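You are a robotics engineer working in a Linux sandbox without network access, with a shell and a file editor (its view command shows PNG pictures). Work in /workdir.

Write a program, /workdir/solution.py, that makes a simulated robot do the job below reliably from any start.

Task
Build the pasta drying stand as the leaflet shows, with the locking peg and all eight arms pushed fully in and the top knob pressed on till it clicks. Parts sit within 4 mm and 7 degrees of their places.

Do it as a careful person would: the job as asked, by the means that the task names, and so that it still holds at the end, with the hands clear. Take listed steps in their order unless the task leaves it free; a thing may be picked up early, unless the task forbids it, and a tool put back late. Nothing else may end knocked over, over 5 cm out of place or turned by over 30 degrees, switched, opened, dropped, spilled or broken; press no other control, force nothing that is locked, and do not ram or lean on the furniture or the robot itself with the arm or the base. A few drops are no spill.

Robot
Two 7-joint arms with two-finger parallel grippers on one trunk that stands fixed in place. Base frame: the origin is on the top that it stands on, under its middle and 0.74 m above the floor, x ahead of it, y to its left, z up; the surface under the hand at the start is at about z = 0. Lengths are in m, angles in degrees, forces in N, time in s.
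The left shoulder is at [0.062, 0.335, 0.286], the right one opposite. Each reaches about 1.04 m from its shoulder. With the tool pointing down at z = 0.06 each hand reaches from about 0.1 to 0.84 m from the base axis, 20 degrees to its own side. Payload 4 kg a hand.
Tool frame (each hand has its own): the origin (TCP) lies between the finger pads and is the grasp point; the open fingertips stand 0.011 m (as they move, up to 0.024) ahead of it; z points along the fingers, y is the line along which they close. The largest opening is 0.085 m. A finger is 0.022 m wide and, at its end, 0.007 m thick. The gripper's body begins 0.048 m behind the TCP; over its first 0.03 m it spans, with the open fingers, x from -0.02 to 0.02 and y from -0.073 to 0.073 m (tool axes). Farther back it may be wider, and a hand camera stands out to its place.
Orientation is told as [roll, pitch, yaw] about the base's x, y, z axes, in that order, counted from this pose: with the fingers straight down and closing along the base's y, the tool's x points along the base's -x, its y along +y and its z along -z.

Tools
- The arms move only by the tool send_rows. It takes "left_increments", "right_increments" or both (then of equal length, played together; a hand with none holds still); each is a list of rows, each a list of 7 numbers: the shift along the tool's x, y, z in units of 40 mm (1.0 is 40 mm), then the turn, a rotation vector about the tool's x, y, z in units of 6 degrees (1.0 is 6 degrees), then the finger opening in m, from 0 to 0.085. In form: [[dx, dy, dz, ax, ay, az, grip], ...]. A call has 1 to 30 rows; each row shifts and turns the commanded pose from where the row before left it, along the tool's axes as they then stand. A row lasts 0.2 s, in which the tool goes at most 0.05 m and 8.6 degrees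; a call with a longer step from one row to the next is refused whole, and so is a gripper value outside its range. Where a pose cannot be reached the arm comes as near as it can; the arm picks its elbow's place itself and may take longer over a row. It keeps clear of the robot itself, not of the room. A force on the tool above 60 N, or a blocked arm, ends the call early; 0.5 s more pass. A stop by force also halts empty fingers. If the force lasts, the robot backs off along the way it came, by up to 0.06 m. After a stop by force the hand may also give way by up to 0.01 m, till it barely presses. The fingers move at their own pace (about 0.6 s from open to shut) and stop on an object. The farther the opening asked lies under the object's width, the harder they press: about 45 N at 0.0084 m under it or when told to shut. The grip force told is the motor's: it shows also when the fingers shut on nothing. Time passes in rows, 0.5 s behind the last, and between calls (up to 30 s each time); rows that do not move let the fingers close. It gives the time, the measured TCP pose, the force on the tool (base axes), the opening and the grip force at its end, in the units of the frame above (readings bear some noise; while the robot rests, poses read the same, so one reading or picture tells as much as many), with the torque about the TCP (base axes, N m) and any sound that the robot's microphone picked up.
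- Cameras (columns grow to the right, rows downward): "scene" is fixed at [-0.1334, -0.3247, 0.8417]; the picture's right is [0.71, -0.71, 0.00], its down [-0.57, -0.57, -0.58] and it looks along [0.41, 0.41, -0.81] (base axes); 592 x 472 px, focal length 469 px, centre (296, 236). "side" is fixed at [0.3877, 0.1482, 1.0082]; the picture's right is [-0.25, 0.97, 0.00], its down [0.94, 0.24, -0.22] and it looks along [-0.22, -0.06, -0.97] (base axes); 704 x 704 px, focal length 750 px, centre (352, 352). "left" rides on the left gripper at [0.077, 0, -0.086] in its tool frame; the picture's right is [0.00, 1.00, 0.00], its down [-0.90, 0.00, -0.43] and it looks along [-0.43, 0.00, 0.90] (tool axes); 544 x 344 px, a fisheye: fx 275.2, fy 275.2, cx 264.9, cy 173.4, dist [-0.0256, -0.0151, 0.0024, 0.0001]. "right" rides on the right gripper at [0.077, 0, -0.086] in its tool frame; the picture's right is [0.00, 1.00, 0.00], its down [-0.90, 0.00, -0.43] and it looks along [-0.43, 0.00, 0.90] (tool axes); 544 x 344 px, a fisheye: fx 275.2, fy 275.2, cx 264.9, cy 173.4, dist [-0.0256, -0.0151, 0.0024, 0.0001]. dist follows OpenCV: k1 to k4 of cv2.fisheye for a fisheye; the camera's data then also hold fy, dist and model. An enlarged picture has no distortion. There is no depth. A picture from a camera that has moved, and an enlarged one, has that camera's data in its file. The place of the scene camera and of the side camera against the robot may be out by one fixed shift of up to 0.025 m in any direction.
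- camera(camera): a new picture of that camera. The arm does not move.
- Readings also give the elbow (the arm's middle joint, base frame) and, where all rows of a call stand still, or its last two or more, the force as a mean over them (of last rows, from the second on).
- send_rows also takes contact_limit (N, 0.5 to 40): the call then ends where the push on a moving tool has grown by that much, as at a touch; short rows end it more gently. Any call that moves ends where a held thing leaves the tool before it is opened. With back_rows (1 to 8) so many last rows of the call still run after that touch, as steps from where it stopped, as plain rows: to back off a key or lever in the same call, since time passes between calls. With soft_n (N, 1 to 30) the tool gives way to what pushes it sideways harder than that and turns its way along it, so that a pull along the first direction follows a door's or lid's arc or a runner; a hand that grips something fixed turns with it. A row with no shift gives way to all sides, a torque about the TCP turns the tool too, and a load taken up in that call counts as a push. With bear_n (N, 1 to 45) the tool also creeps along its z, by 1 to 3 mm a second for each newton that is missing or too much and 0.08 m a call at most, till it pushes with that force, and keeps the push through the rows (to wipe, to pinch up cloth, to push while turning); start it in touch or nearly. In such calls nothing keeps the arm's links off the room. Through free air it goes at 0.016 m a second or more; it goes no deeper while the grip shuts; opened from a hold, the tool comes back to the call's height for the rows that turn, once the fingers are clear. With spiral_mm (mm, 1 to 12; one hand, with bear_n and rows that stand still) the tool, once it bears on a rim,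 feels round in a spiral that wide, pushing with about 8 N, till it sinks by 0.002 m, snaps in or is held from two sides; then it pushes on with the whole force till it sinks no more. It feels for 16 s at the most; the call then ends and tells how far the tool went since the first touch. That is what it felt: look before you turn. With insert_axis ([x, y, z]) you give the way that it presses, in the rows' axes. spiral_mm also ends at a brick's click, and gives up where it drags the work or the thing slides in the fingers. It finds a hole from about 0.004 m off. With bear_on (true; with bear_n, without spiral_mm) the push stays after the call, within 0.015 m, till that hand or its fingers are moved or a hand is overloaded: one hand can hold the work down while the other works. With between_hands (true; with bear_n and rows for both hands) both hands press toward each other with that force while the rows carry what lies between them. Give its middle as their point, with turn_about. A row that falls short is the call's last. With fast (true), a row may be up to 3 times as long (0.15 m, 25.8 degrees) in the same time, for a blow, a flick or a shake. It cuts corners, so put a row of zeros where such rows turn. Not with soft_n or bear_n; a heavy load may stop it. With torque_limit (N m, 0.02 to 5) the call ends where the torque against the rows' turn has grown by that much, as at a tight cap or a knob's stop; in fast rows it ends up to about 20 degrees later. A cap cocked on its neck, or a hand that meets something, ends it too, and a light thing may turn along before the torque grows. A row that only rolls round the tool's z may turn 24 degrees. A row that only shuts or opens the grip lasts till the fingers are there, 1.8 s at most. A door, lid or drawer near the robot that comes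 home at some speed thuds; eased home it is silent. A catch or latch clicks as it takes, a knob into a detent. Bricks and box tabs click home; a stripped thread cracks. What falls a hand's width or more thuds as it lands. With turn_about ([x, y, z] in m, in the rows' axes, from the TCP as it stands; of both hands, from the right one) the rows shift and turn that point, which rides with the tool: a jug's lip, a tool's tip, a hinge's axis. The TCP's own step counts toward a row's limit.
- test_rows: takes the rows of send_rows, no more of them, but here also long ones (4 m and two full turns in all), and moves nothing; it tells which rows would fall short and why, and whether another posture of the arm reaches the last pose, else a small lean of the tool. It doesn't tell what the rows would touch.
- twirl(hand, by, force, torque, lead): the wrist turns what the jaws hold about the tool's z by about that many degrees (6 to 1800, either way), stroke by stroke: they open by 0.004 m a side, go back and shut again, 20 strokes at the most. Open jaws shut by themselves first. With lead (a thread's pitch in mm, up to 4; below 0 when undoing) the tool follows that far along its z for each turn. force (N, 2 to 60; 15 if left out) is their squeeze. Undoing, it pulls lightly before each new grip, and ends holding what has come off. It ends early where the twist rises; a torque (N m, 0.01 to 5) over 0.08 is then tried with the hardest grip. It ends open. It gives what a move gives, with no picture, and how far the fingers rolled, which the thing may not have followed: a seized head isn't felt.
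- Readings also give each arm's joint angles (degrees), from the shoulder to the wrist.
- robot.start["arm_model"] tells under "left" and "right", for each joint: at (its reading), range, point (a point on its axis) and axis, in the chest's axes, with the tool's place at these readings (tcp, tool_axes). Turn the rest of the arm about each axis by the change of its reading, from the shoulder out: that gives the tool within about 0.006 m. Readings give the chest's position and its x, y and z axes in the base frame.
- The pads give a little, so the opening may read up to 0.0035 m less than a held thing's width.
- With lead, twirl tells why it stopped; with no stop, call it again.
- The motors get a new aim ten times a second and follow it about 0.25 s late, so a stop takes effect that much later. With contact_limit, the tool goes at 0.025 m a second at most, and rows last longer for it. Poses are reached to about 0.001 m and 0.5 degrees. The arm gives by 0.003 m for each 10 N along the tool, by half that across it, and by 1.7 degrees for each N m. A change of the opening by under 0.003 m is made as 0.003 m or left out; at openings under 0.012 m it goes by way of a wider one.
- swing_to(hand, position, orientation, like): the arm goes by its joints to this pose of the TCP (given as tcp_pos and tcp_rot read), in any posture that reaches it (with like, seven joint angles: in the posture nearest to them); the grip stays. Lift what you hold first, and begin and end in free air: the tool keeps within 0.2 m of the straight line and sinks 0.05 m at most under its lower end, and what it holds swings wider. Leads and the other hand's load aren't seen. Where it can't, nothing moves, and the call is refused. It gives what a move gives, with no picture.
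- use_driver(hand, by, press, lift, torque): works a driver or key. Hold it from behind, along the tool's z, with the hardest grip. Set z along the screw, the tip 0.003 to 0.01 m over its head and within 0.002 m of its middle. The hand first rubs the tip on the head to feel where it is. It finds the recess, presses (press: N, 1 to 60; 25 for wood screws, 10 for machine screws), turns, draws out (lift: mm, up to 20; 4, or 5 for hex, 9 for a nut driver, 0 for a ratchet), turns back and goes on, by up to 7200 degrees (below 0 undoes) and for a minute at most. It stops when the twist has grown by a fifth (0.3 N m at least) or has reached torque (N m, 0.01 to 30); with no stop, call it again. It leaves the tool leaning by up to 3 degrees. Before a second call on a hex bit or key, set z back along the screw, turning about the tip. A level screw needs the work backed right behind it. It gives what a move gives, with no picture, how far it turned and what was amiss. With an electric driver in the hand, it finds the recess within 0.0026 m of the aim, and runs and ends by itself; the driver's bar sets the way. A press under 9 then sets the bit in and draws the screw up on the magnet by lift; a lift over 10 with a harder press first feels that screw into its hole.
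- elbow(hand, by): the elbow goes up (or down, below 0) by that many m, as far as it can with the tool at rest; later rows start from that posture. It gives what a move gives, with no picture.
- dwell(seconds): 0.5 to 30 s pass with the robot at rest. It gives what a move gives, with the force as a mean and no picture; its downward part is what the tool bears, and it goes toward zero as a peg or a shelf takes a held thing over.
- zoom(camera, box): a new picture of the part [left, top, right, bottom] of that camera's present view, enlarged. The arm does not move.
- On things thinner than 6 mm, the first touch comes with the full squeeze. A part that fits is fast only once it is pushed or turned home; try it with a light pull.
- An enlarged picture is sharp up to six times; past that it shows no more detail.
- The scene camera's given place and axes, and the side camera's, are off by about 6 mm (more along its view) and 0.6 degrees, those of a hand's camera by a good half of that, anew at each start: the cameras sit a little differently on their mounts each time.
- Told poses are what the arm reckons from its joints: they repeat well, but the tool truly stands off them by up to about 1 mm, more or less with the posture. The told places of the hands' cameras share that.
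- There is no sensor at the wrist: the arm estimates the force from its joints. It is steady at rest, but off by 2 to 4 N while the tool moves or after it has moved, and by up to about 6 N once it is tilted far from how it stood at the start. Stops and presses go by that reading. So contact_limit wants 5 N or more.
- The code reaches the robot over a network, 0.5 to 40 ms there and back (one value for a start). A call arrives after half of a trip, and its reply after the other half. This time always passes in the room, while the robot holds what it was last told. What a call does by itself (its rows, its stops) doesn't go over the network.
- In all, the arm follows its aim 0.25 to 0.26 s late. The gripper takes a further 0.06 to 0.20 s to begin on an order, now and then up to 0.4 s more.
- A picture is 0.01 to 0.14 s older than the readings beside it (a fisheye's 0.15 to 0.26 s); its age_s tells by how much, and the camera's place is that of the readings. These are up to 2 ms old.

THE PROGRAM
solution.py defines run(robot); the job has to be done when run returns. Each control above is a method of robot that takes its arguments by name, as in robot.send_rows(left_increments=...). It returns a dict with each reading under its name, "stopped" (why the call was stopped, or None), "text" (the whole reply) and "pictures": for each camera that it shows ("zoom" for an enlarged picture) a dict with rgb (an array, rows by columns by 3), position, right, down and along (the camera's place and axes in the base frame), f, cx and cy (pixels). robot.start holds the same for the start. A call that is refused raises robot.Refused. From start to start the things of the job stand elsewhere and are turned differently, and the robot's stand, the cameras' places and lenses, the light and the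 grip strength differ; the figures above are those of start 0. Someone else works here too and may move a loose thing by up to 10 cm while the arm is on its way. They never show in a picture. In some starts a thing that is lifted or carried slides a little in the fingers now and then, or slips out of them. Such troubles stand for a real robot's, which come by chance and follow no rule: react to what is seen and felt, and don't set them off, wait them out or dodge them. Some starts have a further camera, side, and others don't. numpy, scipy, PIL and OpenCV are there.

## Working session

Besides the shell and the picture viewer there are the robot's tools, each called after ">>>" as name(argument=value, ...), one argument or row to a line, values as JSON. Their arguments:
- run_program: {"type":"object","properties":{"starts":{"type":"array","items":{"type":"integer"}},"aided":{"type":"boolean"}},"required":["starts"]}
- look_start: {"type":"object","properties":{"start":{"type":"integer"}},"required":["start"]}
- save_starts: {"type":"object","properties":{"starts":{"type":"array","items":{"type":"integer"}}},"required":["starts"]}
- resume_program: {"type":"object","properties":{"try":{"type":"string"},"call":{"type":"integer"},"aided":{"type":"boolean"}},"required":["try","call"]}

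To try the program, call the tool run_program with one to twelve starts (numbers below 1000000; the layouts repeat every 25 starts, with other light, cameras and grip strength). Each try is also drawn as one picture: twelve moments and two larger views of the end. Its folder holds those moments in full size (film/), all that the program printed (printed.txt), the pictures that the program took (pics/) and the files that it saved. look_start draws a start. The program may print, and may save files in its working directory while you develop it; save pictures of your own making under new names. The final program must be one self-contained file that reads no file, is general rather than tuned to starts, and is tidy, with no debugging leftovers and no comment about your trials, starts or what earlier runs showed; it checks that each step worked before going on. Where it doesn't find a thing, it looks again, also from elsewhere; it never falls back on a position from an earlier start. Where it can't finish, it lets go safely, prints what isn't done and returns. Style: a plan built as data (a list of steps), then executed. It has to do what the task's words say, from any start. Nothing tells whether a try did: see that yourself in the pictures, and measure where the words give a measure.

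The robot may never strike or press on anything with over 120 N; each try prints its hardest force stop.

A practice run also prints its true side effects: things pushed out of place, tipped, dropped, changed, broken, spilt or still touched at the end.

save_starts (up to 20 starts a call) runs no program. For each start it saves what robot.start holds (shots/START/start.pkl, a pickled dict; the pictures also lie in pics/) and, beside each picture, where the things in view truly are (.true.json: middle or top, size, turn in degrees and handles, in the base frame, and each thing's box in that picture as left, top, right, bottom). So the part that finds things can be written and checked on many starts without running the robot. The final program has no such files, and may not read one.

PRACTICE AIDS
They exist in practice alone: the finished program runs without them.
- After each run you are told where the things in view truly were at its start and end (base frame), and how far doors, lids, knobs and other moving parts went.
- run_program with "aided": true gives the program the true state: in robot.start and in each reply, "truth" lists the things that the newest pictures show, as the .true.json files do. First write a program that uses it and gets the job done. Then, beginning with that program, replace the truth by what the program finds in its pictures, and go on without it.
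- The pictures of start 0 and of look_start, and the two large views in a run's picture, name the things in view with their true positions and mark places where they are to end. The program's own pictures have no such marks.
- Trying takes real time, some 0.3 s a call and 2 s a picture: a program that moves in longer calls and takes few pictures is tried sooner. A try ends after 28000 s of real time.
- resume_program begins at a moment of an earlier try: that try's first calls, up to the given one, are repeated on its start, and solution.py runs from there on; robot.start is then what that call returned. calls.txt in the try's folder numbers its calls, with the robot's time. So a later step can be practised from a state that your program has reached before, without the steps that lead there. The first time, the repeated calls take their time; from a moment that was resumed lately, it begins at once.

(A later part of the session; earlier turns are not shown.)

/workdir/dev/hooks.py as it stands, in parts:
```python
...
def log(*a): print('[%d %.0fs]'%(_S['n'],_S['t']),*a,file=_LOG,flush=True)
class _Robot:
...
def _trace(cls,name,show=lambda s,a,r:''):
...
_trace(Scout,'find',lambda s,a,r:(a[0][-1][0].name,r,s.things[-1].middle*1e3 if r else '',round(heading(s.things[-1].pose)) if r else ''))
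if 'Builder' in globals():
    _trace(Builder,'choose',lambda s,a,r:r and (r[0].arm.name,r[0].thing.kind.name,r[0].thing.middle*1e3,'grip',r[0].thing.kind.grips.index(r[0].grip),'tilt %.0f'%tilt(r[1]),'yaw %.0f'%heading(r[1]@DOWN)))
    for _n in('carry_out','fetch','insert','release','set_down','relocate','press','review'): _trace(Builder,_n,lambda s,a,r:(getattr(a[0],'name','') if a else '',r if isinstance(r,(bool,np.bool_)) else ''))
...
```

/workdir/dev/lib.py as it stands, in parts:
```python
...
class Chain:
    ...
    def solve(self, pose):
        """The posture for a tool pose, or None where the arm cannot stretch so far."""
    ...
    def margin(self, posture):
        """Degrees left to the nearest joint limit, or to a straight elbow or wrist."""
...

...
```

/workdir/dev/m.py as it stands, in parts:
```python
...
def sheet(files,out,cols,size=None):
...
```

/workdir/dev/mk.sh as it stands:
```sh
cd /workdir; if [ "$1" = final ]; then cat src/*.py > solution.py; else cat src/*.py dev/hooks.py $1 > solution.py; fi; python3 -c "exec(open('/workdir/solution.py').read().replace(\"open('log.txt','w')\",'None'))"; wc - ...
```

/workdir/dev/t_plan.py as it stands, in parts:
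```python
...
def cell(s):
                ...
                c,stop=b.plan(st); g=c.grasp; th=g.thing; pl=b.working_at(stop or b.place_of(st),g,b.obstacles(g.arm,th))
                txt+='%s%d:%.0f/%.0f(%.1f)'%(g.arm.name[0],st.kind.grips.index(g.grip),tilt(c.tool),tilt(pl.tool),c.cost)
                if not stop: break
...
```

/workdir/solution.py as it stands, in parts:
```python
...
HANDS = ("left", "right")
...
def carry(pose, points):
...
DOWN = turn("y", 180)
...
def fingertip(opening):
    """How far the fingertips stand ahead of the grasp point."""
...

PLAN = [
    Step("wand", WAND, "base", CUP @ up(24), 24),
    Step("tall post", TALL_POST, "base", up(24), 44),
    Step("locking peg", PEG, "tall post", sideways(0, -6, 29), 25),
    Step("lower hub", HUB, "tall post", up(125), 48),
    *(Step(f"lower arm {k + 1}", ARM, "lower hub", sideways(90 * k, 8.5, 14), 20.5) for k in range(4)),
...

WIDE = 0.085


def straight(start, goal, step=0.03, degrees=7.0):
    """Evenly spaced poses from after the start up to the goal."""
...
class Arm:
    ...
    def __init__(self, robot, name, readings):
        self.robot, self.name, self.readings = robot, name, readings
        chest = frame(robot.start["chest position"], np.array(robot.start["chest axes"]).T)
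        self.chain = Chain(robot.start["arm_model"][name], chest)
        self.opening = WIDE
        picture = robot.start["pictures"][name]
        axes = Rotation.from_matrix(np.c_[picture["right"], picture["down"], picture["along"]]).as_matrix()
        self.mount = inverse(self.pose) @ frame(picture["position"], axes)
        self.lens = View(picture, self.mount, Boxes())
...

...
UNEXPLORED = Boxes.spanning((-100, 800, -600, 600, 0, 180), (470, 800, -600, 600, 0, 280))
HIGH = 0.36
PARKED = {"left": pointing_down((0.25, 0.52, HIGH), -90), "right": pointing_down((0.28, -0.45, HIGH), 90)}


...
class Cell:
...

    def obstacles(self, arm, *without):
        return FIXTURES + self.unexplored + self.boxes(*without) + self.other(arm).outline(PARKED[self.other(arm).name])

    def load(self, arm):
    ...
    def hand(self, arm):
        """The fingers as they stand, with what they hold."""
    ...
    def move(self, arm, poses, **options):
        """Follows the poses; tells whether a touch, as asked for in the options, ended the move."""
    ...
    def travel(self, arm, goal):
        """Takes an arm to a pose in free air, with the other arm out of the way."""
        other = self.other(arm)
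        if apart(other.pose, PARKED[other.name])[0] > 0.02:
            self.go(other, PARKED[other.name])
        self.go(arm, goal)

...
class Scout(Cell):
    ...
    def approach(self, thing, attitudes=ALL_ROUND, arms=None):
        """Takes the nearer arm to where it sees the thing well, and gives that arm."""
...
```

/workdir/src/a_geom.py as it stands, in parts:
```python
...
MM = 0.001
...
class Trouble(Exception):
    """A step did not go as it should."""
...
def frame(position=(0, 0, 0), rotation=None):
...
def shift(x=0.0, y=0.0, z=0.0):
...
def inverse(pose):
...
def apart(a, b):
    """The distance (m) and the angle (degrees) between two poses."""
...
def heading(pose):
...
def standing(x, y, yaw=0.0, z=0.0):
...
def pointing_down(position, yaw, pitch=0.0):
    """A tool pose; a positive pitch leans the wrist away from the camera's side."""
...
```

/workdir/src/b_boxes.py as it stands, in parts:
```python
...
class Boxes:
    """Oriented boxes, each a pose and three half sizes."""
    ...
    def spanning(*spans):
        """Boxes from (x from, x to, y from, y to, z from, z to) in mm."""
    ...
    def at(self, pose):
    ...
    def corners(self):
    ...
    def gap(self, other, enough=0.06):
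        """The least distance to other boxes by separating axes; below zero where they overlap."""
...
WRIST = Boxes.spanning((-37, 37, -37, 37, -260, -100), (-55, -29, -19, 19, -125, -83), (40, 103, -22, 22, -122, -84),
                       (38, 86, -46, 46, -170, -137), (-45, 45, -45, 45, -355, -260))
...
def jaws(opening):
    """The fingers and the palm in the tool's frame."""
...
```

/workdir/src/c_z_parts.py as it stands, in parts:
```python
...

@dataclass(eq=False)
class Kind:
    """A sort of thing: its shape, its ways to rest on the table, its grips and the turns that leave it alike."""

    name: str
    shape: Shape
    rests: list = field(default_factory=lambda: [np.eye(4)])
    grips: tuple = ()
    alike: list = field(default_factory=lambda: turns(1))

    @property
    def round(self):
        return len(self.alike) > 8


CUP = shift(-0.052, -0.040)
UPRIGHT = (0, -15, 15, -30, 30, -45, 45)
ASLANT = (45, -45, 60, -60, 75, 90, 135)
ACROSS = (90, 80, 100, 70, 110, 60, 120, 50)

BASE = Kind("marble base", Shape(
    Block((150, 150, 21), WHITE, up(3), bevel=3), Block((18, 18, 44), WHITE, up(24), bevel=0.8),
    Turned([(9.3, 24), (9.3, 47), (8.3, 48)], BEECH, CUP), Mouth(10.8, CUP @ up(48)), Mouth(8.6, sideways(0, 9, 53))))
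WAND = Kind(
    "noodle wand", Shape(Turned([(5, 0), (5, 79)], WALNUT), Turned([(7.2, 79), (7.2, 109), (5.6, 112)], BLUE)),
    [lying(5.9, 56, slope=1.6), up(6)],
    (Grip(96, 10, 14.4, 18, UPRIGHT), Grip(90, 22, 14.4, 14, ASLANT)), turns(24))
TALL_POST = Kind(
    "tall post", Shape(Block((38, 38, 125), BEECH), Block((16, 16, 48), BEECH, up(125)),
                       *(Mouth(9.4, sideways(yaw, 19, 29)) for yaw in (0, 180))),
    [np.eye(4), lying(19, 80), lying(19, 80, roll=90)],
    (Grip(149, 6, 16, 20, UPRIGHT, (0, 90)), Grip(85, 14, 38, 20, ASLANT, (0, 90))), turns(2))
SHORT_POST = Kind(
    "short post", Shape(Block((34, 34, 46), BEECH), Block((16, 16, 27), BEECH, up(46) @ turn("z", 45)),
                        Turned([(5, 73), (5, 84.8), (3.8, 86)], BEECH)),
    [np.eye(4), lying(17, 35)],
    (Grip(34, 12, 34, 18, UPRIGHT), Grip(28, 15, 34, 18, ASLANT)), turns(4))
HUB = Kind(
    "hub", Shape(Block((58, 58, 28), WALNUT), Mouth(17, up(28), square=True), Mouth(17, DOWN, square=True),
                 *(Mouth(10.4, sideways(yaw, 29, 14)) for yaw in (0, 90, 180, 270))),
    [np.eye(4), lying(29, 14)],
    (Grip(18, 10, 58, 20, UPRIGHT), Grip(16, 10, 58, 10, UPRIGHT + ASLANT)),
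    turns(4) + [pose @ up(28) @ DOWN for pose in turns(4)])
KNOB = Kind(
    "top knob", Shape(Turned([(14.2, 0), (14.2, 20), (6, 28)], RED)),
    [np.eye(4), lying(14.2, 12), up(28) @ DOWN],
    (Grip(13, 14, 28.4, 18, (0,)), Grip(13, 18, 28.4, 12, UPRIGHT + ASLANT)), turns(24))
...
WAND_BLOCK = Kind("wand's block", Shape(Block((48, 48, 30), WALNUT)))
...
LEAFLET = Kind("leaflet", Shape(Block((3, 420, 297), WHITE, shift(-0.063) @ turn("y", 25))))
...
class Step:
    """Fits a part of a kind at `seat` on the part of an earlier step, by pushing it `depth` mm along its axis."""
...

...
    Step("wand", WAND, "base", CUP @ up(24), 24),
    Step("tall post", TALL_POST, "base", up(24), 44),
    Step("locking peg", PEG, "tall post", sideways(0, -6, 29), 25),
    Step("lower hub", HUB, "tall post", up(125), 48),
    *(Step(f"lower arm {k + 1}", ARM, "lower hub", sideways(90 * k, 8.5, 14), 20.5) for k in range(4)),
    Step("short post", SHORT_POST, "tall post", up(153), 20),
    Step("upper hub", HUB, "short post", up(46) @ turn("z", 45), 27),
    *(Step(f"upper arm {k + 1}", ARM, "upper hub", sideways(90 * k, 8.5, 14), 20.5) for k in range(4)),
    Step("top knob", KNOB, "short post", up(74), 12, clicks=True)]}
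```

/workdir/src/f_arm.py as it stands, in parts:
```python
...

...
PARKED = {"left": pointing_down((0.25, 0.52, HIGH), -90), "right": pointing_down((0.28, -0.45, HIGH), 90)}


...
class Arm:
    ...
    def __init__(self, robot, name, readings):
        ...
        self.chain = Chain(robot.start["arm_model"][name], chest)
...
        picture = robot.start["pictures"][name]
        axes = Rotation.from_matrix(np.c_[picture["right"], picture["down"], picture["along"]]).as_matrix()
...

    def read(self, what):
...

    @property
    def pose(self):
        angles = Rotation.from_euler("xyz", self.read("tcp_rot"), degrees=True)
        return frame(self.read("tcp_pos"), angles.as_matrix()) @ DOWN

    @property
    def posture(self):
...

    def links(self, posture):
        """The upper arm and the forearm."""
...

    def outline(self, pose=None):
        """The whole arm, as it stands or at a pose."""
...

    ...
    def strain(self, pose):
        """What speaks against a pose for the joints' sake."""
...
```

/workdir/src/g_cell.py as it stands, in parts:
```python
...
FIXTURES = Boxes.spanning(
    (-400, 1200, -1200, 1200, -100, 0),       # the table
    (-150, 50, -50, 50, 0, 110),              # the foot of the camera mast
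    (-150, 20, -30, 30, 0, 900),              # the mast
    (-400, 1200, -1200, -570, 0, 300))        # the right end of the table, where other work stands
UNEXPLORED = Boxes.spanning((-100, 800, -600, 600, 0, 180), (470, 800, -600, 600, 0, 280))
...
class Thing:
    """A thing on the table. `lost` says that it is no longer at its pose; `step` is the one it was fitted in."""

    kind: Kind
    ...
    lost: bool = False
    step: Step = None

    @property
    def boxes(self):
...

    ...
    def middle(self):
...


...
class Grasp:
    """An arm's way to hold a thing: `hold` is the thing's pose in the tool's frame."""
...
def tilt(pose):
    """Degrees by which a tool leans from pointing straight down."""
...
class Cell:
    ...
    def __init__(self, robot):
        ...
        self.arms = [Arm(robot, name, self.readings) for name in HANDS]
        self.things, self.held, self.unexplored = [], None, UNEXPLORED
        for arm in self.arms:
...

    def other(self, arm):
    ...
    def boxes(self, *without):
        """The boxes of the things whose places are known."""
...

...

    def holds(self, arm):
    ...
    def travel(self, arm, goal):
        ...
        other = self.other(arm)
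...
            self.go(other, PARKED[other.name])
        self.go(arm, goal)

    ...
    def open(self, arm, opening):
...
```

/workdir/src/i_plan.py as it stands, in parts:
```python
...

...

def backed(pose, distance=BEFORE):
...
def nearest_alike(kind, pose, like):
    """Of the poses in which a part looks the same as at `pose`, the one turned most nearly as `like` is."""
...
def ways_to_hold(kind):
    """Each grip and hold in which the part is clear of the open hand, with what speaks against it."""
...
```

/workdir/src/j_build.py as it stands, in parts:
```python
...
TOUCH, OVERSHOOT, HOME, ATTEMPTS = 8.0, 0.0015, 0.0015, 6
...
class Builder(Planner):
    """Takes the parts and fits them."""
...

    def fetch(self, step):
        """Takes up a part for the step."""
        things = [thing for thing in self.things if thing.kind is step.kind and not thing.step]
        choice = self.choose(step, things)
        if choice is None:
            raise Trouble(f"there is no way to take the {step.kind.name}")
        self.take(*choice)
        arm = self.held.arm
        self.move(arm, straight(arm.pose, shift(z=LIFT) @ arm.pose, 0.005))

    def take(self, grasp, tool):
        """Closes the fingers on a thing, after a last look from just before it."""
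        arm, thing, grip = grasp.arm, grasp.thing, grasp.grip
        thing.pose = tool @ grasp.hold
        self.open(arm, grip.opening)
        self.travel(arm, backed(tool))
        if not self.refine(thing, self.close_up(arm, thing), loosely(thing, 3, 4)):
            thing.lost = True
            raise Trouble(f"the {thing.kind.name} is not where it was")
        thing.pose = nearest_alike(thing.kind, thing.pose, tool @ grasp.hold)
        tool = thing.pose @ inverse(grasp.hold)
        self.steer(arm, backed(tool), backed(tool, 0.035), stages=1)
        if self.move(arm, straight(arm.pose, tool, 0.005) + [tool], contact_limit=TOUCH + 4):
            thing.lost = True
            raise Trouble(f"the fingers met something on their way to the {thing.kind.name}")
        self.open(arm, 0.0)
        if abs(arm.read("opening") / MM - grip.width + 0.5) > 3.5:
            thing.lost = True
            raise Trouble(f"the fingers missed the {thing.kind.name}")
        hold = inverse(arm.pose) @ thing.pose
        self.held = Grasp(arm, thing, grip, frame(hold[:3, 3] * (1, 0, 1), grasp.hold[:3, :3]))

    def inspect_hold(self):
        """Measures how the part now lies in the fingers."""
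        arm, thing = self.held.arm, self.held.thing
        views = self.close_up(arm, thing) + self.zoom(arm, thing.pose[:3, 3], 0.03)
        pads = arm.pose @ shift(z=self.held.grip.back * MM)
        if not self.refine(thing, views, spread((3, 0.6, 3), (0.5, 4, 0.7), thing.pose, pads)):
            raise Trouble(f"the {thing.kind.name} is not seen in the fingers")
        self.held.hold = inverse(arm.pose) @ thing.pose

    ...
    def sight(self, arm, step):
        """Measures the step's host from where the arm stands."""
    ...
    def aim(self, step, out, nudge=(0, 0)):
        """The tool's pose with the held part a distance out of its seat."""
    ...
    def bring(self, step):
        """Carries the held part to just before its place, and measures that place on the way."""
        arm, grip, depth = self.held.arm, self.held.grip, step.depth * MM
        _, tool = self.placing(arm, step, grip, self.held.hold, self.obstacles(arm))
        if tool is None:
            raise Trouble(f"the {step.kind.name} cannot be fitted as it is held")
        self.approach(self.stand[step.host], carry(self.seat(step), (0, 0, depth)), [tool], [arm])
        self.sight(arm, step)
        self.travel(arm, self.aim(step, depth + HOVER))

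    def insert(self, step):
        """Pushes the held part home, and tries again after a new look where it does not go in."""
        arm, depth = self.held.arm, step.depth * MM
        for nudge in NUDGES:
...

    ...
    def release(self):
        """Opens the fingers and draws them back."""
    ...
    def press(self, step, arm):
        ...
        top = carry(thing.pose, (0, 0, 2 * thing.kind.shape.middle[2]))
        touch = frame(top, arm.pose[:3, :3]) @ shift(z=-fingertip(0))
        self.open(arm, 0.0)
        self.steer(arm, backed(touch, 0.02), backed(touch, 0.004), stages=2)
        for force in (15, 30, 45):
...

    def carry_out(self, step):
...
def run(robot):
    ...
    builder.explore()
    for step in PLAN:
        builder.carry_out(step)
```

```bash
cd /workdir && python3 - <<'EOF'
p='/workdir/src/i_plan.py'; s=open(p).read()
a=s.index('@dataclass(eq=False)\nclass Place')
s=s[:a].replace("BEFORE, LIFT, HOVER = 0.06, 0.035, 0.012\nBLOCKED, AWKWARD, REGRASP = 100.0, 6.0, 2.5","BEFORE, LIFT, HOVER, LET_GO = 0.06, 0.035, 0.012, 0.0025\nBLOCKED, REGRASP = 100.0, 3.0")+'''@dataclass(eq=False)
class Place:
    """A part's pose, the boxes that stand round it, and the shift by which the part leaves it."""

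    kind: Kind
    pose: np.ndarray
    around: Boxes
    way_out: np.ndarray = field(default_factory=lambda: shift(z=LIFT))


@dataclass(order=True)
class Choice:
    """A grasp with the tool's pose at a place, and all that speaks against it."""

    cost: float
    grasp: Grasp = field(default=None, compare=False)
    tool: np.ndarray = field(default=None, compare=False)


class Planner(Scout):
    """Weighs the arms, parts and grips against each other."""

    def seat(self, step):
        """Where the step's part is to be: on its host as that stands, or as it will stand."""
        host = self.stand[step.host].pose if step.host in self.stand else self.seat(STEPS[step.host])
        return host @ step.seat

    def ahead(self, step):
        """The boxes of the parts that are still to be fitted before the step."""
        earlier = itertools.takewhile(lambda other: other is not step, STEPS.values())
        return sum((other.kind.shape.boxes.at(self.seat(other)) for other in earlier if other.name not in self.stand), Boxes())

    def place_of(self, step, *without):
        seat = self.seat(step)
        return Place(step.kind, seat, self.boxes(*without) + self.ahead(step), frame(seat[:3, 2] * (step.depth * MM + HOVER)))

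    def working_at(self, place, grasp, bound=BLOCKED):
        """The best tool pose for a grasp on a part at a place, with its cost, if that lies under the bound."""
        arm, grip, best = grasp.arm, grasp.grip, Choice(BLOCKED)
        obstacles = place.around + arm.surroundings
        for tool in sorted((place.pose @ turned @ inverse(grasp.hold) for turned in place.kind.alike), key=tilt):
            cost, room, aside = (tilt(tool) / 40) ** 2, 0.01, place.way_out @ tool
            if cost >= min(bound, best.cost) or tilt(tool) > 100:
                break
            for pose, opening in ((tool, grip.opening), (tool, grip.width * MM), (aside, grip.width * MM),
                                  (backed(tool), grip.opening), (backed(tool, BEFORE / 2), grip.opening)):
                room = min(room, arm.room(pose, jaws(opening), obstacles))
                if room < 0.0015:
                    break
            else:
                cost += (arm.strain(tool) + arm.strain(aside)) / 2 + (1 - room / 0.01) ** 2
                best = min(best, Choice(cost, grasp, tool))
        return best

    def ways_at(self, place):
        """Every grasp that works at a place, the best first."""
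        ways = []
        for arm, (against, grip, hold) in itertools.product(self.arms, ways_to_hold(place.kind)):
            way = self.working_at(place, Grasp(arm, None, grip, hold))
            way.cost += against + 0.15 * arm.parked
            ways += [way] if way.grasp else []
        return sorted(ways)

    def joined(self, ways, place, bound=BLOCKED):
        """Of the ways that work at one place, the best that also works at another, with both tool poses."""
        best = Choice(bound), None
        for way in ways:
            there = self.working_at(place, way.grasp, best[0].cost - way.cost)
            if there.grasp:
                there.cost += way.cost + np.linalg.norm(there.tool[:3, 3] - way.tool[:3, 3])
                best = (there, way.tool) if there < best[0] else best
        return best

    def spots(self, thing, others):
        """Poses of the thing, at rest in all ways on the most open spots of the table."""
        others = sum((arm.column for arm in self.arms), FIXTURES[1:] + others)
        probe, shape, spots = Boxes.spanning((-1, 1, -1, 1, 0, 300)), thing.kind.shape, []
        grid = itertools.product(np.arange(0.2, 0.52, 0.03), np.arange(-0.36, self.stand["base"].pose[1, 3] + 0.25, 0.03))
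        for spot in sorted(grid, key=lambda spot: -probe.at(shift(*spot)).gap(others, 0.2)):
            if len(spots) < 6 and all(np.hypot(*np.subtract(spot, other)) > 0.08 for other in spots):
                spots.append(spot)
        rests = [rest for rest in thing.kind.rests if shape.boxes.at(rest).corners()[..., 2].min() < MM]
        poses = [standing(*spot, yaw) @ rest
                 for spot in spots for rest in rests for yaw in range(0, 90 if rest[2, 2] > 0.9 else 360, 45)]
        return [pose for pose in poses if shape.boxes.at(pose).gap(others) > 0.015]

    def plan(self, step):
        """How to take a part for the step, and the pose to set it down at first if that serves better."""
        things = [thing for thing in self.things if thing.kind is step.kind and not thing.step]
        things.sort(key=lambda thing: np.linalg.norm(thing.middle - self.seat(step)[:3, 3]))
        ahead, onward = self.ahead(step), self.ways_at(self.place_of(step, things[0]))
        best, taken, stopover = Choice(BLOCKED), None, None
        for thing in things:
            direct, _ = self.joined(onward, Place(step.kind, thing.pose, self.boxes(thing) + ahead), best.cost)
            best, taken = (direct, thing) if direct.grasp else (best, taken)
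        for thing in things[:2] if best.cost > REGRASP + 2 else []:
            around = self.boxes(thing)
            takes = self.ways_at(Place(step.kind, thing.pose, around))
            for pose in self.spots(thing, around + ahead) if takes else []:
                second, _ = self.joined(onward, Place(step.kind, pose, around + ahead), best.cost - REGRASP - takes[0].cost)
                first, tool = self.joined(takes, Place(step.kind, shift(z=LET_GO) @ pose, around),
                                          (best.cost - REGRASP - second.cost) * bool(second.grasp))
                if first.grasp:
                    best, taken, stopover = Choice(first.cost + second.cost + REGRASP, first.grasp, tool), thing, pose
        if not best.grasp:
            raise Trouble(f"there is no way to take the {step.kind.name}")
        best.grasp.thing = taken
        return best, stopover
'''
open(p,'w').write(s)
p='/workdir/src/c_z_parts.py'; s=open(p).read()
s=s.replace('PLAN = [\n    Step("wand"','STEPS = {step.name: step for step in [\n    Step("wand"').replace('12, clicks=True)]','12, clicks=True)]}')
open(p,'w').write(s)
p='/workdir/src/g_cell.py'; s=open(p).read()
s=s.replace('''        self.things, self.held, self.unexplored = [], None, UNEXPLORED
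''','''        self.things, self.held, self.unexplored = [], None, UNEXPLORED
        for arm in self.arms:
            arm.surroundings = FIXTURES + self.other(arm).outline(PARKED[self.other(arm).name])
''')
s=s.replace('''    def obstacles(self, arm, *without):
        return FIXTURES + self.unexplored + self.boxes(*without) + self.other(arm).outline(PARKED[self.other(arm).name])
''','''    def obstacles(self, arm):
        return arm.surroundings + self.unexplored + self.boxes()
''')
s=s.replace('''        if apart(other.pose, PARKED[other.name])[0] > 0.02:
''','''        if not other.parked:
''')
s=s.replace('''HIGH = 0.36
PARKED = {"left": pointing_down((0.25, 0.52, HIGH), -90), "right": pointing_down((0.28, -0.45, HIGH), 90)}
''','')
open(p,'w').write(s)
p='/workdir/src/f_arm.py'; s=open(p).read()
s=s.replace('''WIDE = 0.085
''','''WIDE, HIGH = 0.085, 0.36
PARKED = {"left": pointing_down((0.25, 0.52, HIGH), -90), "right": pointing_down((0.28, -0.45, HIGH), 90)}
''')
s=s.replace("        self.opening = WIDE\n","        self.opening, self.surroundings = WIDE, Boxes()\n")
s=s.replace('''    def outline(self''','''    @property
    def parked(self):
        return apart(self.pose, PARKED[self.name])[0] < 0.02

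    def outline(self''')
open(p,'w').write(s)
EOF
cat > dev/t_plan2.py <<'EOF'
from t_plan import cell
from base import *
import t_plan
def desc(c,stop,b,st):
    g=c.grasp; pl=b.working_at(Place(st.kind,shift(z=LET_GO)@stop,b.boxes(g.thing)) if stop is not None else b.place_of(st,g.thing),g)
    return '%s%d:%.0f/%.0f(%.1f)'%(g.arm.name[0],st.kind.grips.index(g.grip),tilt(c.tool),tilt(pl.tool),c.cost)+('' if stop is None else '@%s>'%stop[:2,3])
for s in map(int,sys.argv[1:]):
    b=cell(s); out=[]; t0=time.time()
    base=b.stand['base'].pose
    b.things.append(Thing(LEAFLET,standing(base[0,3]+.2,base[1,3]-.16)))
    for st in STEPS.values():
        txt=''
        if st.name=='lower arm 1':
            for n in('short post','upper hub','top knob'):
                try:
                    c,stop=b.plan(STEPS[n])
                    if stop is not None: txt+='['+n+desc(c,stop,b,STEPS[n])+']'; c.grasp.thing.pose=stop
                except Trouble: txt+='['+n+' NONE]'
        try:
            for k in range(3):
                c,stop=b.plan(st); th=c.grasp.thing; txt+=desc(c,stop,b,st)
                if stop is None: break
                th.pose=stop
        except Trouble: txt+=st.name+':NONE'; th=[t for t in b.things if t.kind is st.kind and not t.step][0]
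        out.append(txt); th.step=st; th.pose=b.seat(st); b.stand[st.name]=th
    print(s,' '.join(out),'%.1fs'%(time.time()-t0),flush=True)
EOF
cd dev; (python3 t_plan2.py 0 1 2 3 4 5 > /tmp/p1 2>&1 &  python3 t_plan2.py 6 7 8 9 10 11 12 > /tmp/p2 2>&1; wait); cat /tmp/p1 /tmp/p2; grep -h "find ('leaflet" ../runs/016*/log.txt
```

```text
0 l0:15/15(1.4) l0:0/0(0.5) l0:0/30(1.5) l0:30/30(4.4) [short postr0:15/15(4.9)@[ 0.5  -0.27]>][upper hub NONE]l0:0/0(0.7) l0:0/0(0.8) r0:10/10(1.0) r1:15/0(0.9) r0:0/0(0.6) upper hub:NONE l0:0/0(0.8) l0:0/0(0.7) l0:10/18(1.4) l0:0/0(0.5) l1:15/15(2.2) 30.1s
1 l0:0/0(0.5) l0:0/0(0.2) r2:30/30(2.2) r0:0/0(0.3) [top knobr1:0/0(4.9)@[ 0.41 -0.18]>]l0:0/0(0.7) l0:0/0(0.7) l0:0/0(0.9) l0:0/0(0.8) l0:15/15(1.0) r0:0/0(0.7) l0:0/0(0.8) l0:0/0(0.8) l0:0/15(1.1) l0:0/0(0.6) l1:0/0(0.7) 44.8s
2 r0:15/15(0.8) r0:0/0(0.2) l2:18/12(7.0)@[ 0.32 -0.11]>l2:2/30(1.5) r0:15/15(0.9) l0:0/0(0.7) l0:0/0(0.8) l0:10/18(1.4) l0:10/10(1.0) r0:15/15(0.9) r0:15/15(1.0) l0:10/10(1.1) l0:10/10(1.2) l1:18/10(1.4) l1:18/10(1.4) r1:0/0(0.7) 36.1s
3 r0:15/15(0.8) l0:0/0(0.2) l2:18/12(6.7)@[ 0.35 -0.23]>l2:2/30(1.6) r0:0/0(0.2) l0:0/0(0.6) l0:0/0(0.7) l0:0/15(1.0) l0:0/15(0.9) r0:15/15(0.8) r0:0/0(0.4) l0:10/10(1.2) l0:10/10(1.3) l0:10/18(1.2) l1:18/10(1.4) l1:30/30(3.3) 37.1s
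4 r0:15/15(0.8) r0:0/0(0.2) r2:20/22(9.6)@[ 0.37 -0.09]>l2:2/30(1.5) r0:0/0(0.3) l0:0/0(0.7) l0:0/0(0.8) l0:0/15(1.3) l0:0/0(0.8) r0:15/15(0.9) r0:15/15(2.4) l0:0/0(0.6) l1:15/0(1.2) l1:15/0(1.2) l0:15/0(1.4) r1:15/15(1.6) 34.6s
5 l0:0/0(0.4) l0:0/0(0.2) r1:15/30(2.1) r0:0/0(0.5) l0:0/0(0.7) l0:0/0(0.8) l0:0/0(0.8) l0:0/0(0.7) r0:0/0(0.3) l0:30/30(4.5) l0:0/0(0.8) l0:0/0(1.0) l1:15/15(1.3) l1:15/0(1.0) l1:30/30(3.3) 25.7s
6 l0:15/15(1.9) r0:0/0(0.1) l0:0/30(1.5) l0:30/30(2.2) [upper hub NONE]l0:0/0(0.7) l0:0/0(0.8) r0:10/10(1.0) r0:10/10(1.1) r0:0/0(0.3) upper hub:NONE l0:0/0(0.6) l0:0/0(0.8) l0:10/18(1.7) l0:0/0(0.5) l1:30/30(3.3) 29.2s
7 l0:0/0(0.5) l0:0/0(0.2) l0:15/30(1.9) r0:0/0(0.3) l0:0/0(0.7) l0:0/0(0.7) l0:0/0(0.9) l0:10/18(1.3) l0:15/15(0.9) r0:0/0(0.4) l0:0/0(0.8) l0:0/0(0.9) l1:15/0(1.2) l1:15/0(1.0) r1:0/0(1.6) 26.5s
8 l0:15/15(0.8) l0:0/0(0.2) l0:15/30(1.8) r0:0/0(0.3) l0:0/0(0.7) l0:0/0(0.8) l0:0/15(1.0) l0:0/0(0.8) r0:15/15(0.8) r0:15/15(1.1) l0:0/0(0.9) l1:15/0(1.2) l0:10/10(1.2) l0:10/10(1.0) l1:30/30(3.6) 25.6s
9 l0:15/15(0.8) l0:0/0(0.2) r1:15/30(1.7) r0:0/0(0.2) l0:0/0(0.7) l0:0/0(0.8) l0:0/15(1.0) l0:0/15(1.0) l0:15/15(0.9) r0:15/15(1.0) l0:0/0(0.7) l1:15/0(1.2) l1:15/15(1.3) l1:15/0(1.1) l1:30/30(3.3) 28.5s
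10 r0:15/15(0.7) tall post:NONE r2:25/22(8.0)@[ 0.4  -0.09]>l2:2/30(1.5) r0:0/0(0.3) l0:0/0(0.7) l0:0/0(0.8) l0:0/15(1.0) l0:0/15(0.9) r0:15/15(0.8) r0:15/15(1.0) l0:0/0(0.9) l0:10/10(1.1) l0:10/18(1.2) l1:18/10(1.4) l1:30/30(3.3) 38.3s
11 r0:15/15(0.8) l0:0/0(0.2) r0:0/30(2.2) r0:0/0(0.6) l0:0/0(0.6) l0:0/0(0.9) l0:0/0(0.9) l1:15/15(1.2) r0:0/0(0.3) r1:15/15(2.8) l1:15/0(1.0) l1:15/0(1.1) r1:15/0(1.3) r1:15/0(1.1) r1:15/15(1.6) 27.6s
12 l0:15/15(0.7) l0:0/0(0.2) r1:30/30(2.7) r0:0/0(0.2) l0:0/0(0.7) l0:0/0(0.7) l0:0/15(1.0) l0:0/15(0.9) r0:15/15(0.9) r0:0/0(0.4) l0:0/0(0.8) l0:0/0(0.9) l0:0/15(1.0) l0:0/0(0.7) l1:30/30(3.3) 26.4s
[64 148s] find ('leaflet', True, array([449.2 , -60.17, 134.58]), -1) cpu 2.6
[61 137s] find ('leaflet', True, array([479.24, -40.35, 134.59]), -3) cpu 2.7
```

```bash
cd /workdir/dev && cat > t_why2.py <<'EOF'
from t_plan import cell
from base import *
def why(b,arm,pose,opening):
    q=arm.chain.solve(pose); hand,wrist,links=jaws(opening).at(pose),WRIST.at(pose),arm.links(q)
    return 'q%s marg %.0f self %.0f'%(q.round(),arm.chain.margin(q),(hand+wrist).gap(arm.column+links[:1])*1e3)
def nearest(b,bx,th,arm):
    o=[(bx.gap(t.boxes),t.step.name if t.step else t.kind.name) for t in b.things if t is not th]+[(bx.gap(FIXTURES[k:k+1]),'fix%d'%k) for k in range(4)]+[(bx.gap(b.other(arm).outline(PARKED[b.other(arm).name])),'other')]
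    g,n=min(o); return '%s %.0f'%(n,g*1e3)
for s in(0,6):
  b=cell(s)
  for st in list(STEPS.values())[:3]:
        th=[t for t in b.things if t.kind is st.kind and not t.step][0]; th.step=st; th.pose=b.seat(st); b.stand[st.name]=th
  th=[t for t in b.things if t.kind is HUB][0]; th=min([t for t in b.things if t.kind is HUB],key=lambda t:t.middle[1])
  print('==',s,th.middle*1e3,round(heading(th.pose)),[ (t.kind.name,(t.middle[:2]*1e3).round()) for t in b.things if t.kind in(BASE,KNOB,SHORT_POST,WAND_BLOCK,HUB)])
  rows=[]
  for arm in b.arms:
        ob=b.boxes(th)+arm.surroundings
        for c,grip,hold in ways_to_hold(HUB):
            for t in HUB.alike:
                p=th.pose@t@inverse(hold)
                if tilt(p)>80: continue
                r=[arm.room(x,jaws(grip.opening),ob) for x in(p,backed(p),shift(z=LIFT)@p)]
                if min(r)>-.9: rows.append((min(r),arm,grip,p,[p,backed(p),shift(z=LIFT)@p][int(np.argmin(r))],int(np.argmin(r))))
  for r,arm,grip,p,w,i in sorted(rows,key=lambda r:-r[0])[::2][:9]:
        print('  %.1f'%(r*1e3),arm.name,'g',HUB.grips.index(grip),'tilt %.0f'%tilt(p),i,why(b,arm,w,grip.opening),'|',nearest(b,jaws(grip.opening).at(w),th,arm),'|',nearest(b,WRIST.at(w)+arm.links(arm.chain.solve(w)),th,arm))
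EOF
python3 t_why2.py; python3 - <<'EOF'
import sys; sys.path.insert(0,'/workdir/dev')
from m import *
sheet(['/workdir/shots/0/pics/000_side.png','/workdir/shots/6/pics/000_scene.png'],'/tmp/a.png',2)
EOF
```

```text
== 0 [158. 294.  14.] -104 [('marble base', array([302., 207.])), ('hub', array([158., 294.])), ('hub', array([137., 417.])), ('short post', array([261., 349.])), ("wand's block", array([420., 434.])), ('top knob', array([350., 348.]))]
  -14.2 right g 0 tilt 0 0 q[ 81.  59.   0.  62.   0.  59. -95.] marg 42 self 60 | fix0 15 | other -8
  -19.3 left g 0 tilt 30 0 q[  16.   40.    0.  141.   -2.   29. -180.] marg 4 self 3 | fix0 10 | wand -13
  -20.3 left g 1 tilt 30 0 q[  16.   40.    0.  141.   -2.   28. -180.] marg 4 self 3 | fix0 5 | wand -14
  -21.9 right g 0 tilt 15 0 q[ 73.  60.   0.  62. -17.  59. -78.] marg 42 self 60 | fix0 12 | wand -16
  -22.3 left g 1 tilt 75 0 q[ -57.   74.    0.  122.  -21.   59. -174.] marg 23 self -10 | short post -11 | hub -16
  -23.0 left g 1 tilt 30 0 q[ 16.  40.   0. 141.  -2.  28.   0.] marg 4 self 32 | fix0 5 | tall post -17
  -23.0 right g 1 tilt 30 0 q[ 67.  64.   0.  60. -33.  65. -64.] marg 40 self 60 | fix0 5 | tall post -17
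  -24.2 left g 1 tilt 60 0 q[ -55.   63.    0.  134.  -26.   45. -172.] marg 11 self -12 | short post -10 | hub 2
  -26.6 right g 0 tilt 0 0 q[ 81.  59.   0.  62.   0.  59. 175.] marg 42 self 60 | other -27 | other -5
== 6 [158. 296.  14.] -86 [('marble base', array([254., 168.])), ('hub', array([158., 296.])), ('hub', array([253., 440.])), ('short post', array([359., 283.])), ("wand's block", array([442., 242.])), ('top knob', array([286., 316.]))]
  -1.2 right g 0 tilt 15 0 q[ 74.  64.   0.  54. -15.  69. -64.] marg 34 self 60 | wand -1 | other 20
  -1.2 right g 0 tilt 30 0 q[ 68.  71.   0.  42. -27.  82. -56.] marg 22 self 60 | wand -1 | top knob 20
  -1.2 right g 1 tilt 30 0 q[ 68.  72.   0.  42. -27.  82. -56.] marg 22 self 60 | wand -1 | top knob 18
  -2.9 left g 1 tilt 45 0 q[  3.  50.   0. 130.  -7.  45. 180.] marg 15 self 35 | marble base -3 | top knob 15
  -3.4 left g 0 tilt 45 0 q[  3.  50.   0. 130.  -7.  46. 180.] marg 15 self 37 | marble base -3 | top knob 17
  -18.4 left g 0 tilt 45 2 q[ 66.  43.   0. 138.  20.  44. 180.] marg 7 self -3 | wand -18 | wand 5
  -19.6 right g 1 tilt 15 0 q[  79.   52.    0.   83.   -8.   31. -159.] marg 21 self 60 | other -20 | wand 6
  -20.6 right g 0 tilt 0 0 q[ 81.  60.   0.  61.   0.  59. -77.] marg 41 self 60 | marble base 5 | other -15
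  -20.9 left g 1 tilt 45 1 q[ 69.  42.   0. 130.  16.  52.   3.] marg 15 self 18 | wand -21 | tall post 22
```

View /tmp/a.png

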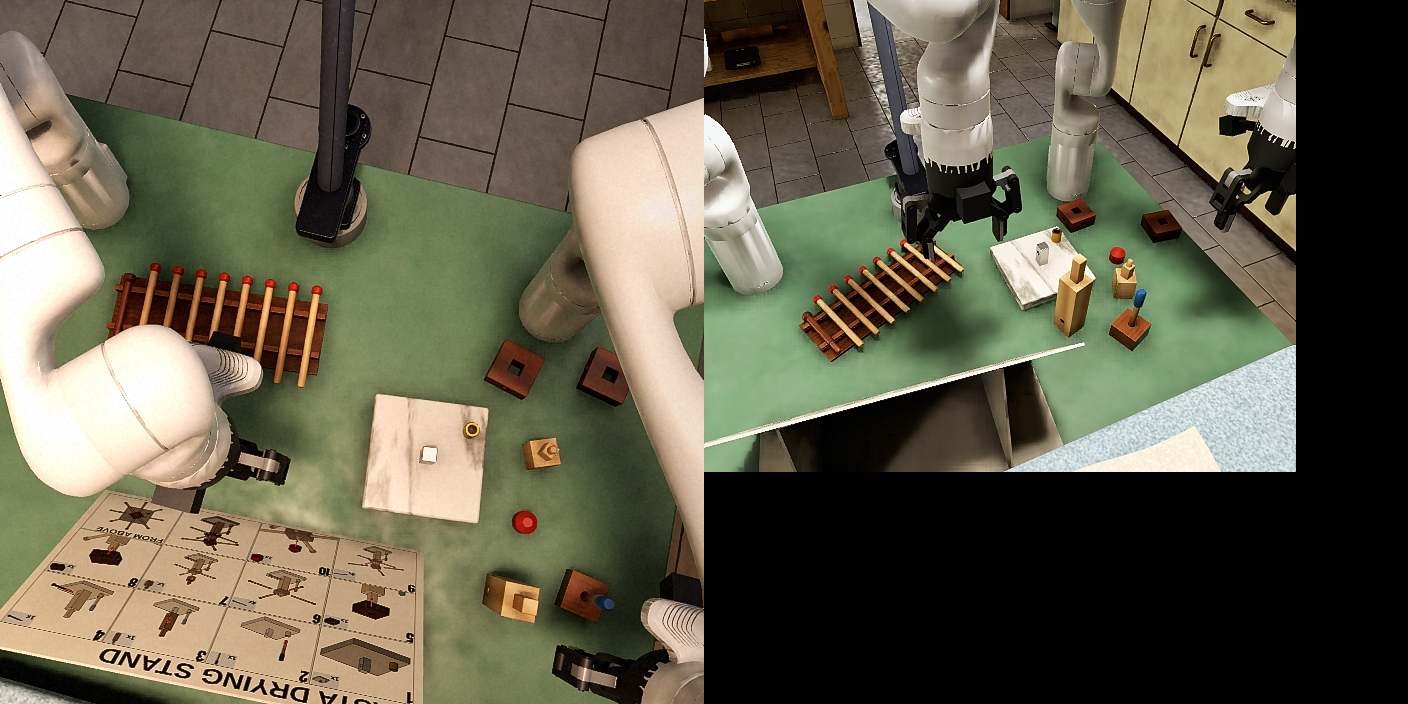

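```bash
cd /workdir && python3 - <<'EOF'
p='/workdir/src/i_plan.py'; s=open(p).read()
a=s.index('    def ahead(self'); z=s.index('    def working_at')
s=s[:a]+'''    def by_then(self, step, *without):
        """The boxes that will stand on the table when the step's turn has come."""
        earlier = itertools.takewhile(lambda other: other is not step, STEPS.values())
        earlier = [other for other in earlier if other.name not in self.stand]
        gone = [thing for thing in self.things if not thing.step and any(thing.kind is other.kind for other in earlier)]
        return sum((other.kind.shape.boxes.at(self.seat(other)) for other in earlier), self.boxes(*gone, *without))

    def place_of(self, step, *without):
        seat = self.seat(step)
        return Place(step.kind, seat, self.by_then(step, *without), frame(seat[:3, 2] * (step.depth * MM + HOVER)))

'''+s[z:]
a=s.index('    def plan(self')
s=s[:a]+'''    def plan(self, step):
        """How to take a part for the step, and the pose to set it down at first if that serves better."""
        things = [thing for thing in self.things if thing.kind is step.kind and not thing.step and thing.meant in (None, step)]
        things.sort(key=lambda thing: np.linalg.norm(thing.middle - self.seat(step)[:3, 3]))
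        onward = self.ways_at(self.place_of(step, things[0]))
        best, taken, stopover = Choice(BLOCKED), None, None
        for thing in things:
            direct, _ = self.joined(onward, Place(step.kind, thing.pose, self.by_then(step, thing)), best.cost)
            best, taken = (direct, thing) if direct.grasp else (best, taken)
        for thing in things[:2] if best.cost > REGRASP + 2 else []:
            now, then = self.boxes(thing), self.by_then(step, thing)
            takes = self.ways_at(Place(step.kind, thing.pose, now))
            for pose in self.spots(thing, now + then) if takes else []:
                second, _ = self.joined(onward, Place(step.kind, pose, then), best.cost - REGRASP - takes[0].cost)
                first, tool = self.joined(takes, Place(step.kind, shift(z=LET_GO) @ pose, now),
                                          (best.cost - REGRASP - second.cost) * bool(second.grasp))
                if first.grasp:
                    best, taken, stopover = Choice(first.cost + second.cost + REGRASP, first.grasp, tool), thing, pose
        if not best.grasp:
            raise Trouble(f"there is no way to take the {step.kind.name}")
        best.grasp.thing = taken
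        return best, stopover
'''
open(p,'w').write(s)
p='/workdir/src/g_cell.py'; s=open(p).read()
s=s.replace('''    """A thing on the table. `lost` says that it is no longer at its pose; `step` is the one it was fitted in."""
''','''    """A thing on the table, `lost` if it has left its pose, with the step it is `meant` for or was fitted in."""
''').replace("    step: Step = None\n","    meant: Step = None\n    step: Step = None\n")
open(p,'w').write(s)
p='/workdir/dev/t_plan2.py'; s=open(p).read()
s=s.replace("st.name=='lower arm 1'","st.name=='wand'").replace("('short post','upper hub','top knob')","('top knob','upper hub','short post','lower hub')").replace("c,stop=b.plan(STEPS[n])","c,stop=b.plan(STEPS[n]); c.grasp.thing.meant=STEPS[n]").replace("base[0,3]+.2,base[1,3]-.16","base[0,3]+.2,base[1,3]-.16-.03*(s==10)")
open(p,'w').write(s)
EOF
cd dev; (python3 t_plan2.py 0 1 2 3 4 5 > /tmp/p1 2>&1 &  python3 t_plan2.py 6 7 8 9 10 11 12 > /tmp/p2 2>&1; wait); cat /tmp/p1 /tmp/p2 | sed -E 's/ [lr][012]:[0-9]+\/[0-9]+\([01]\.[0-9]\)/ ./g'
```

```text
0 [short postr0:15/15(4.7)@[ 0.5  -0.27]>][lower hubr0:15/15(4.6)@[ 0.35 -0.03]>]l0:15/15(1.4) . . . . . . . . l0:30/30(4.5) . . . . l1:15/15(2.2) 33.8s
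1 [top knobr1:0/0(4.9)@[ 0.41 -0.18]>]l0:0/0(0.5) . r2:30/30(2.2) . . . . . . . . . . . . 49.1s
2 . . l2:18/12(7.0)@[ 0.32 -0.11]>l2:2/30(1.5) . . . . . . . . . . . . 39.1s
3 . . l2:18/12(6.7)@[ 0.35 -0.23]>l2:2/30(1.6) . . . . . . . . . . . l1:30/30(3.3) 42.6s
4 . . r2:20/22(9.6)@[ 0.37 -0.09]>l2:2/30(1.5) . . . . . . r0:15/15(2.4) . . . . . 39.1s
5 . . r1:15/30(2.1) l1:30/30(4.9) . . . . . . . . . . l1:30/30(3.3) 27.6s
6 [lower hubr0:15/15(5.4)@[ 0.5  -0.36]>]l0:15/15(1.9) . . . . . . . . l0:30/30(2.3) . . . . l1:30/30(3.3) 33.8s
7 . . . . . . . . . . . . . . . 29.2s
8 . . . . . . . . . . . . . . l1:30/30(3.6) 27.7s
9 . . . . . . . . . . . . . . l1:30/30(3.3) 31.8s
10 . tall post:NONE r2:25/22(8.0)@[ 0.4  -0.09]>l2:2/30(1.5) . . . . . . . . . . . l1:30/30(3.3) 44.1s
11 . . r0:0/30(2.2) r1:15/15(2.8) . . . . . . . . . . . 30.9s
12 . . r1:30/30(2.7) . . . . . . . . . . . l1:30/30(3.3) 28.9s
```

```bash
cd /workdir && python3 - <<'EOF'
p='/workdir/src/j_build.py'; s=open(p).read()
a=s.index('    def fetch(self'); z=s.index('    def take(self')
s=s[:a]+'''    def fetch(self, step):
        """Takes up a part for the step, by way of a better spot on the table if need be."""
        for _ in range(3):
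            choice, stopover = self.plan(step)
            self.pick_up(choice)
            if stopover is None:
                return
            self.set_down(stopover)
        raise Trouble(f"the {step.kind.name} cannot be taken the right way")

    def make_room(self):
        """Moves the parts aside that the growing stand would put out of reach."""
        for step in reversed(STEPS.values()):
            if step.kind in (KNOB, HUB, SHORT_POST):
                choice, stopover = self.plan(step)
                choice.grasp.thing.meant = step
                if stopover is not None:
                    self.pick_up(choice)
                    self.set_down(stopover)

    def pick_up(self, choice):
        self.take(choice.grasp, choice.tool)
        arm = self.held.arm
        self.move(arm, straight(arm.pose, shift(z=LIFT) @ arm.pose, 0.005))

    def set_down(self, pose):
        """Leaves the held thing at rest at a pose."""
        arm, thing = self.held.arm, self.held.thing
        way = self.working_at(Place(thing.kind, shift(z=LET_GO) @ pose, self.boxes()), self.held)
        if not way.grasp:
            raise Trouble(f"the {thing.kind.name} cannot be set down")
        self.travel(arm, shift(z=LIFT) @ way.tool)
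        self.inspect_hold()
        pose = nearest_alike(thing.kind, pose, thing.pose)
        tool = pose @ inverse(self.held.hold)
        tool = shift(z=max(0, 0.0015 - self.hand(arm).at(tool)[:6].corners()[..., 2].min())) @ tool
        self.move(arm, straight(arm.pose, shift(z=0.015) @ tool, 0.01))
        self.move(arm, straight(arm.pose, tool, 0.003) + [tool], contact_limit=TOUCH)
        thing.pose = pose
        self.release()

'''+s[z:]
s=s.replace('''        _, tool = self.placing(arm, step, grip, self.held.hold, self.obstacles(arm))
''','''        tool = self.working_at(self.place_of(step), self.held).tool
''').replace("arm, grip, depth = self.held.arm, self.held.grip, step.depth * MM","arm, depth = self.held.arm, step.depth * MM")
s=s.replace('''        touch = frame(top, arm.pose[:3, :3]) @ shift(z=-fingertip(0))
        self.open(arm, 0.0)
''','''        touch = pointing_down(top, heading(arm.pose @ DOWN)) @ shift(z=-fingertip(0))
        self.open(arm, 0.0)
        self.travel(arm, backed(touch, 0.02))
''')
s=s.replace('''    for step in PLAN:
        builder.carry_out(step)
''','''    builder.make_room()
    for step in STEPS.values():
        builder.carry_out(step)
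''')
s=s.replace('''        self.approach(self.stand[step.host], carry(self.seat(step), (0, 0, depth)), [tool], [arm])
        self.sight(arm, step)
        self.travel(arm, self.aim(step, depth + HOVER))
''','''        self.approach(self.stand[step.host], carry(self.seat(step), (0, 0, depth)), [tool], [arm])
        self.sight(arm, step)
        self.travel(arm, self.aim(step, depth + HOVER + 0.004))
''')
open(p,'w').write(s)
p='/workdir/dev/hooks.py'; s=open(p).read()
a=s.index("if 'Builder' in globals():")
s=s[:a]+'''_trace(Scout,'find_cross_hole',lambda s,a,r:(r,round(heading(a[1].pose))))
_trace(Builder,'plan',lambda s,a,r:(a[0].name,r[0].grasp.arm.name,(r[0].grasp.thing.middle*1e3).round(),'grip',a[0].kind.grips.index(r[0].grasp.grip),'tilt %.0f'%tilt(r[0].tool),'cost %.1f'%r[0].cost,None if r[1] is None else r[1][:3,3]))
for _n in('take','insert','release','set_down','relocate','press','review','push','bring','recover','push_home'): _trace(Builder,_n,lambda s,a,r:(getattr(a[0],'name','') if a else '',r if isinstance(r,(bool,np.bool_)) else ''))
_trace(Builder,'offset',lambda s,a,r:(a[0].name,r[:3,3]*1e3,round(np.degrees(np.arccos(min(1,abs(r[2,2])))),1)))
_KINDS=[k for k in list(globals().values()) if isinstance(k,Kind)]
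def _save(b,name):
    st=dict(b.robot.start); st['pictures']={k:dict(p,rgb=p['rgb'].shape) for k,p in st['pictures'].items() if k in HANDS}; st.pop('truth',0); st.pop('text',0)
    d=dict(start=st,n=_S['n'],mounts=[a.mount for a in b.arms],openings=[a.opening for a in b.arms],readings={k:v for k,v in b.readings.items() if k not in('pictures','truth')},
      things=[(t.kind.name,t.pose,t.lost,t.meant and t.meant.name,t.step and t.step.name) for t in b.things])
    pickle.dump(d,open('state_%03d_%s.pkl'%(_S['n'],name.replace(' ','_')),'wb'))
def _load(robot,d):
    st=d['start']; st['pictures']={k:dict(p,rgb=np.zeros(p['rgb'],np.uint8)) for k,p in st['pictures'].items()}; robot.start=st
    b=Builder(robot); b.readings.update(d['readings']); b.unexplored=Boxes(); _S['n']=d['n']
    for a,m,o in zip(b.arms,d['mounts'],d['openings']): a.mount,a.opening=m,o
    b.things=[Thing(next(k for k in _KINDS if k.name==n),p,l,STEPS.get(m),STEPS.get(s)) for n,p,l,m,s in d['things']]
    b.stand={'base':b.things[0],**{n:t for n in STEPS for t in b.things if t.step is STEPS[n]}}
    return b
def _checkpoint(name):
    f=getattr(Builder,name)
    def g(s,*a):
        tag=a[0].name if a else name
        if _S.get('resumed') and (name in _S['skip'] or (a and tag in s.stand)): return
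        if name!='explore': _save(s,tag)
        log('=====',tag)
        if tag==_S.get('stop'): raise SystemExit
        return f(s,*a)
    setattr(Builder,name,g)
for _n in('explore','make_room','carry_out','review'):
    if hasattr(Builder,_n): _checkpoint(_n)
_run=run
def run(robot):
    t=_time.time(); r=_Robot(robot)
    if 'STATE' in globals():
        d=pickle.loads(STATE); b=_load(r,d); _S['resumed']=True; _S['skip']=['explore']+['make_room']*any(t.meant for t in b.things); globals()['Builder']=lambda robot:b
    try: _run(r)
    except SystemExit: pass
    except BaseException: log(traceback.format_exc()); print(traceback.format_exc()[-400:])
    print('calls',_S['n'],'real %.0f cpu %.0f'%(_time.time()-t,_time.process_time()))
'''
open(p,'w').write(s)
EOF
cat > dev/res.py <<'EOF'
# usage: res.py RUN STEP [STOP] [extra.py] -> builds solution.py for a resume
import sys,glob,os
f=sorted(glob.glob(f'/workdir/runs/{sys.argv[1]}*/state_*_{sys.argv[2]}.pkl'))[0]
t='\nSTATE=%r\n'%open(f,'rb').read()
if len(sys.argv)>3 and sys.argv[3]!='-': t+="_S['stop']=%r\n"%sys.argv[3].replace('_',' ')
if len(sys.argv)>4: t+=open(sys.argv[4]).read()
open('/tmp/extra.py','w').write(t); os.system('sh /workdir/dev/mk.sh /tmp/extra.py'); print(f)
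EOF
sh dev/mk.sh
```

```text
1648 solution.py
```

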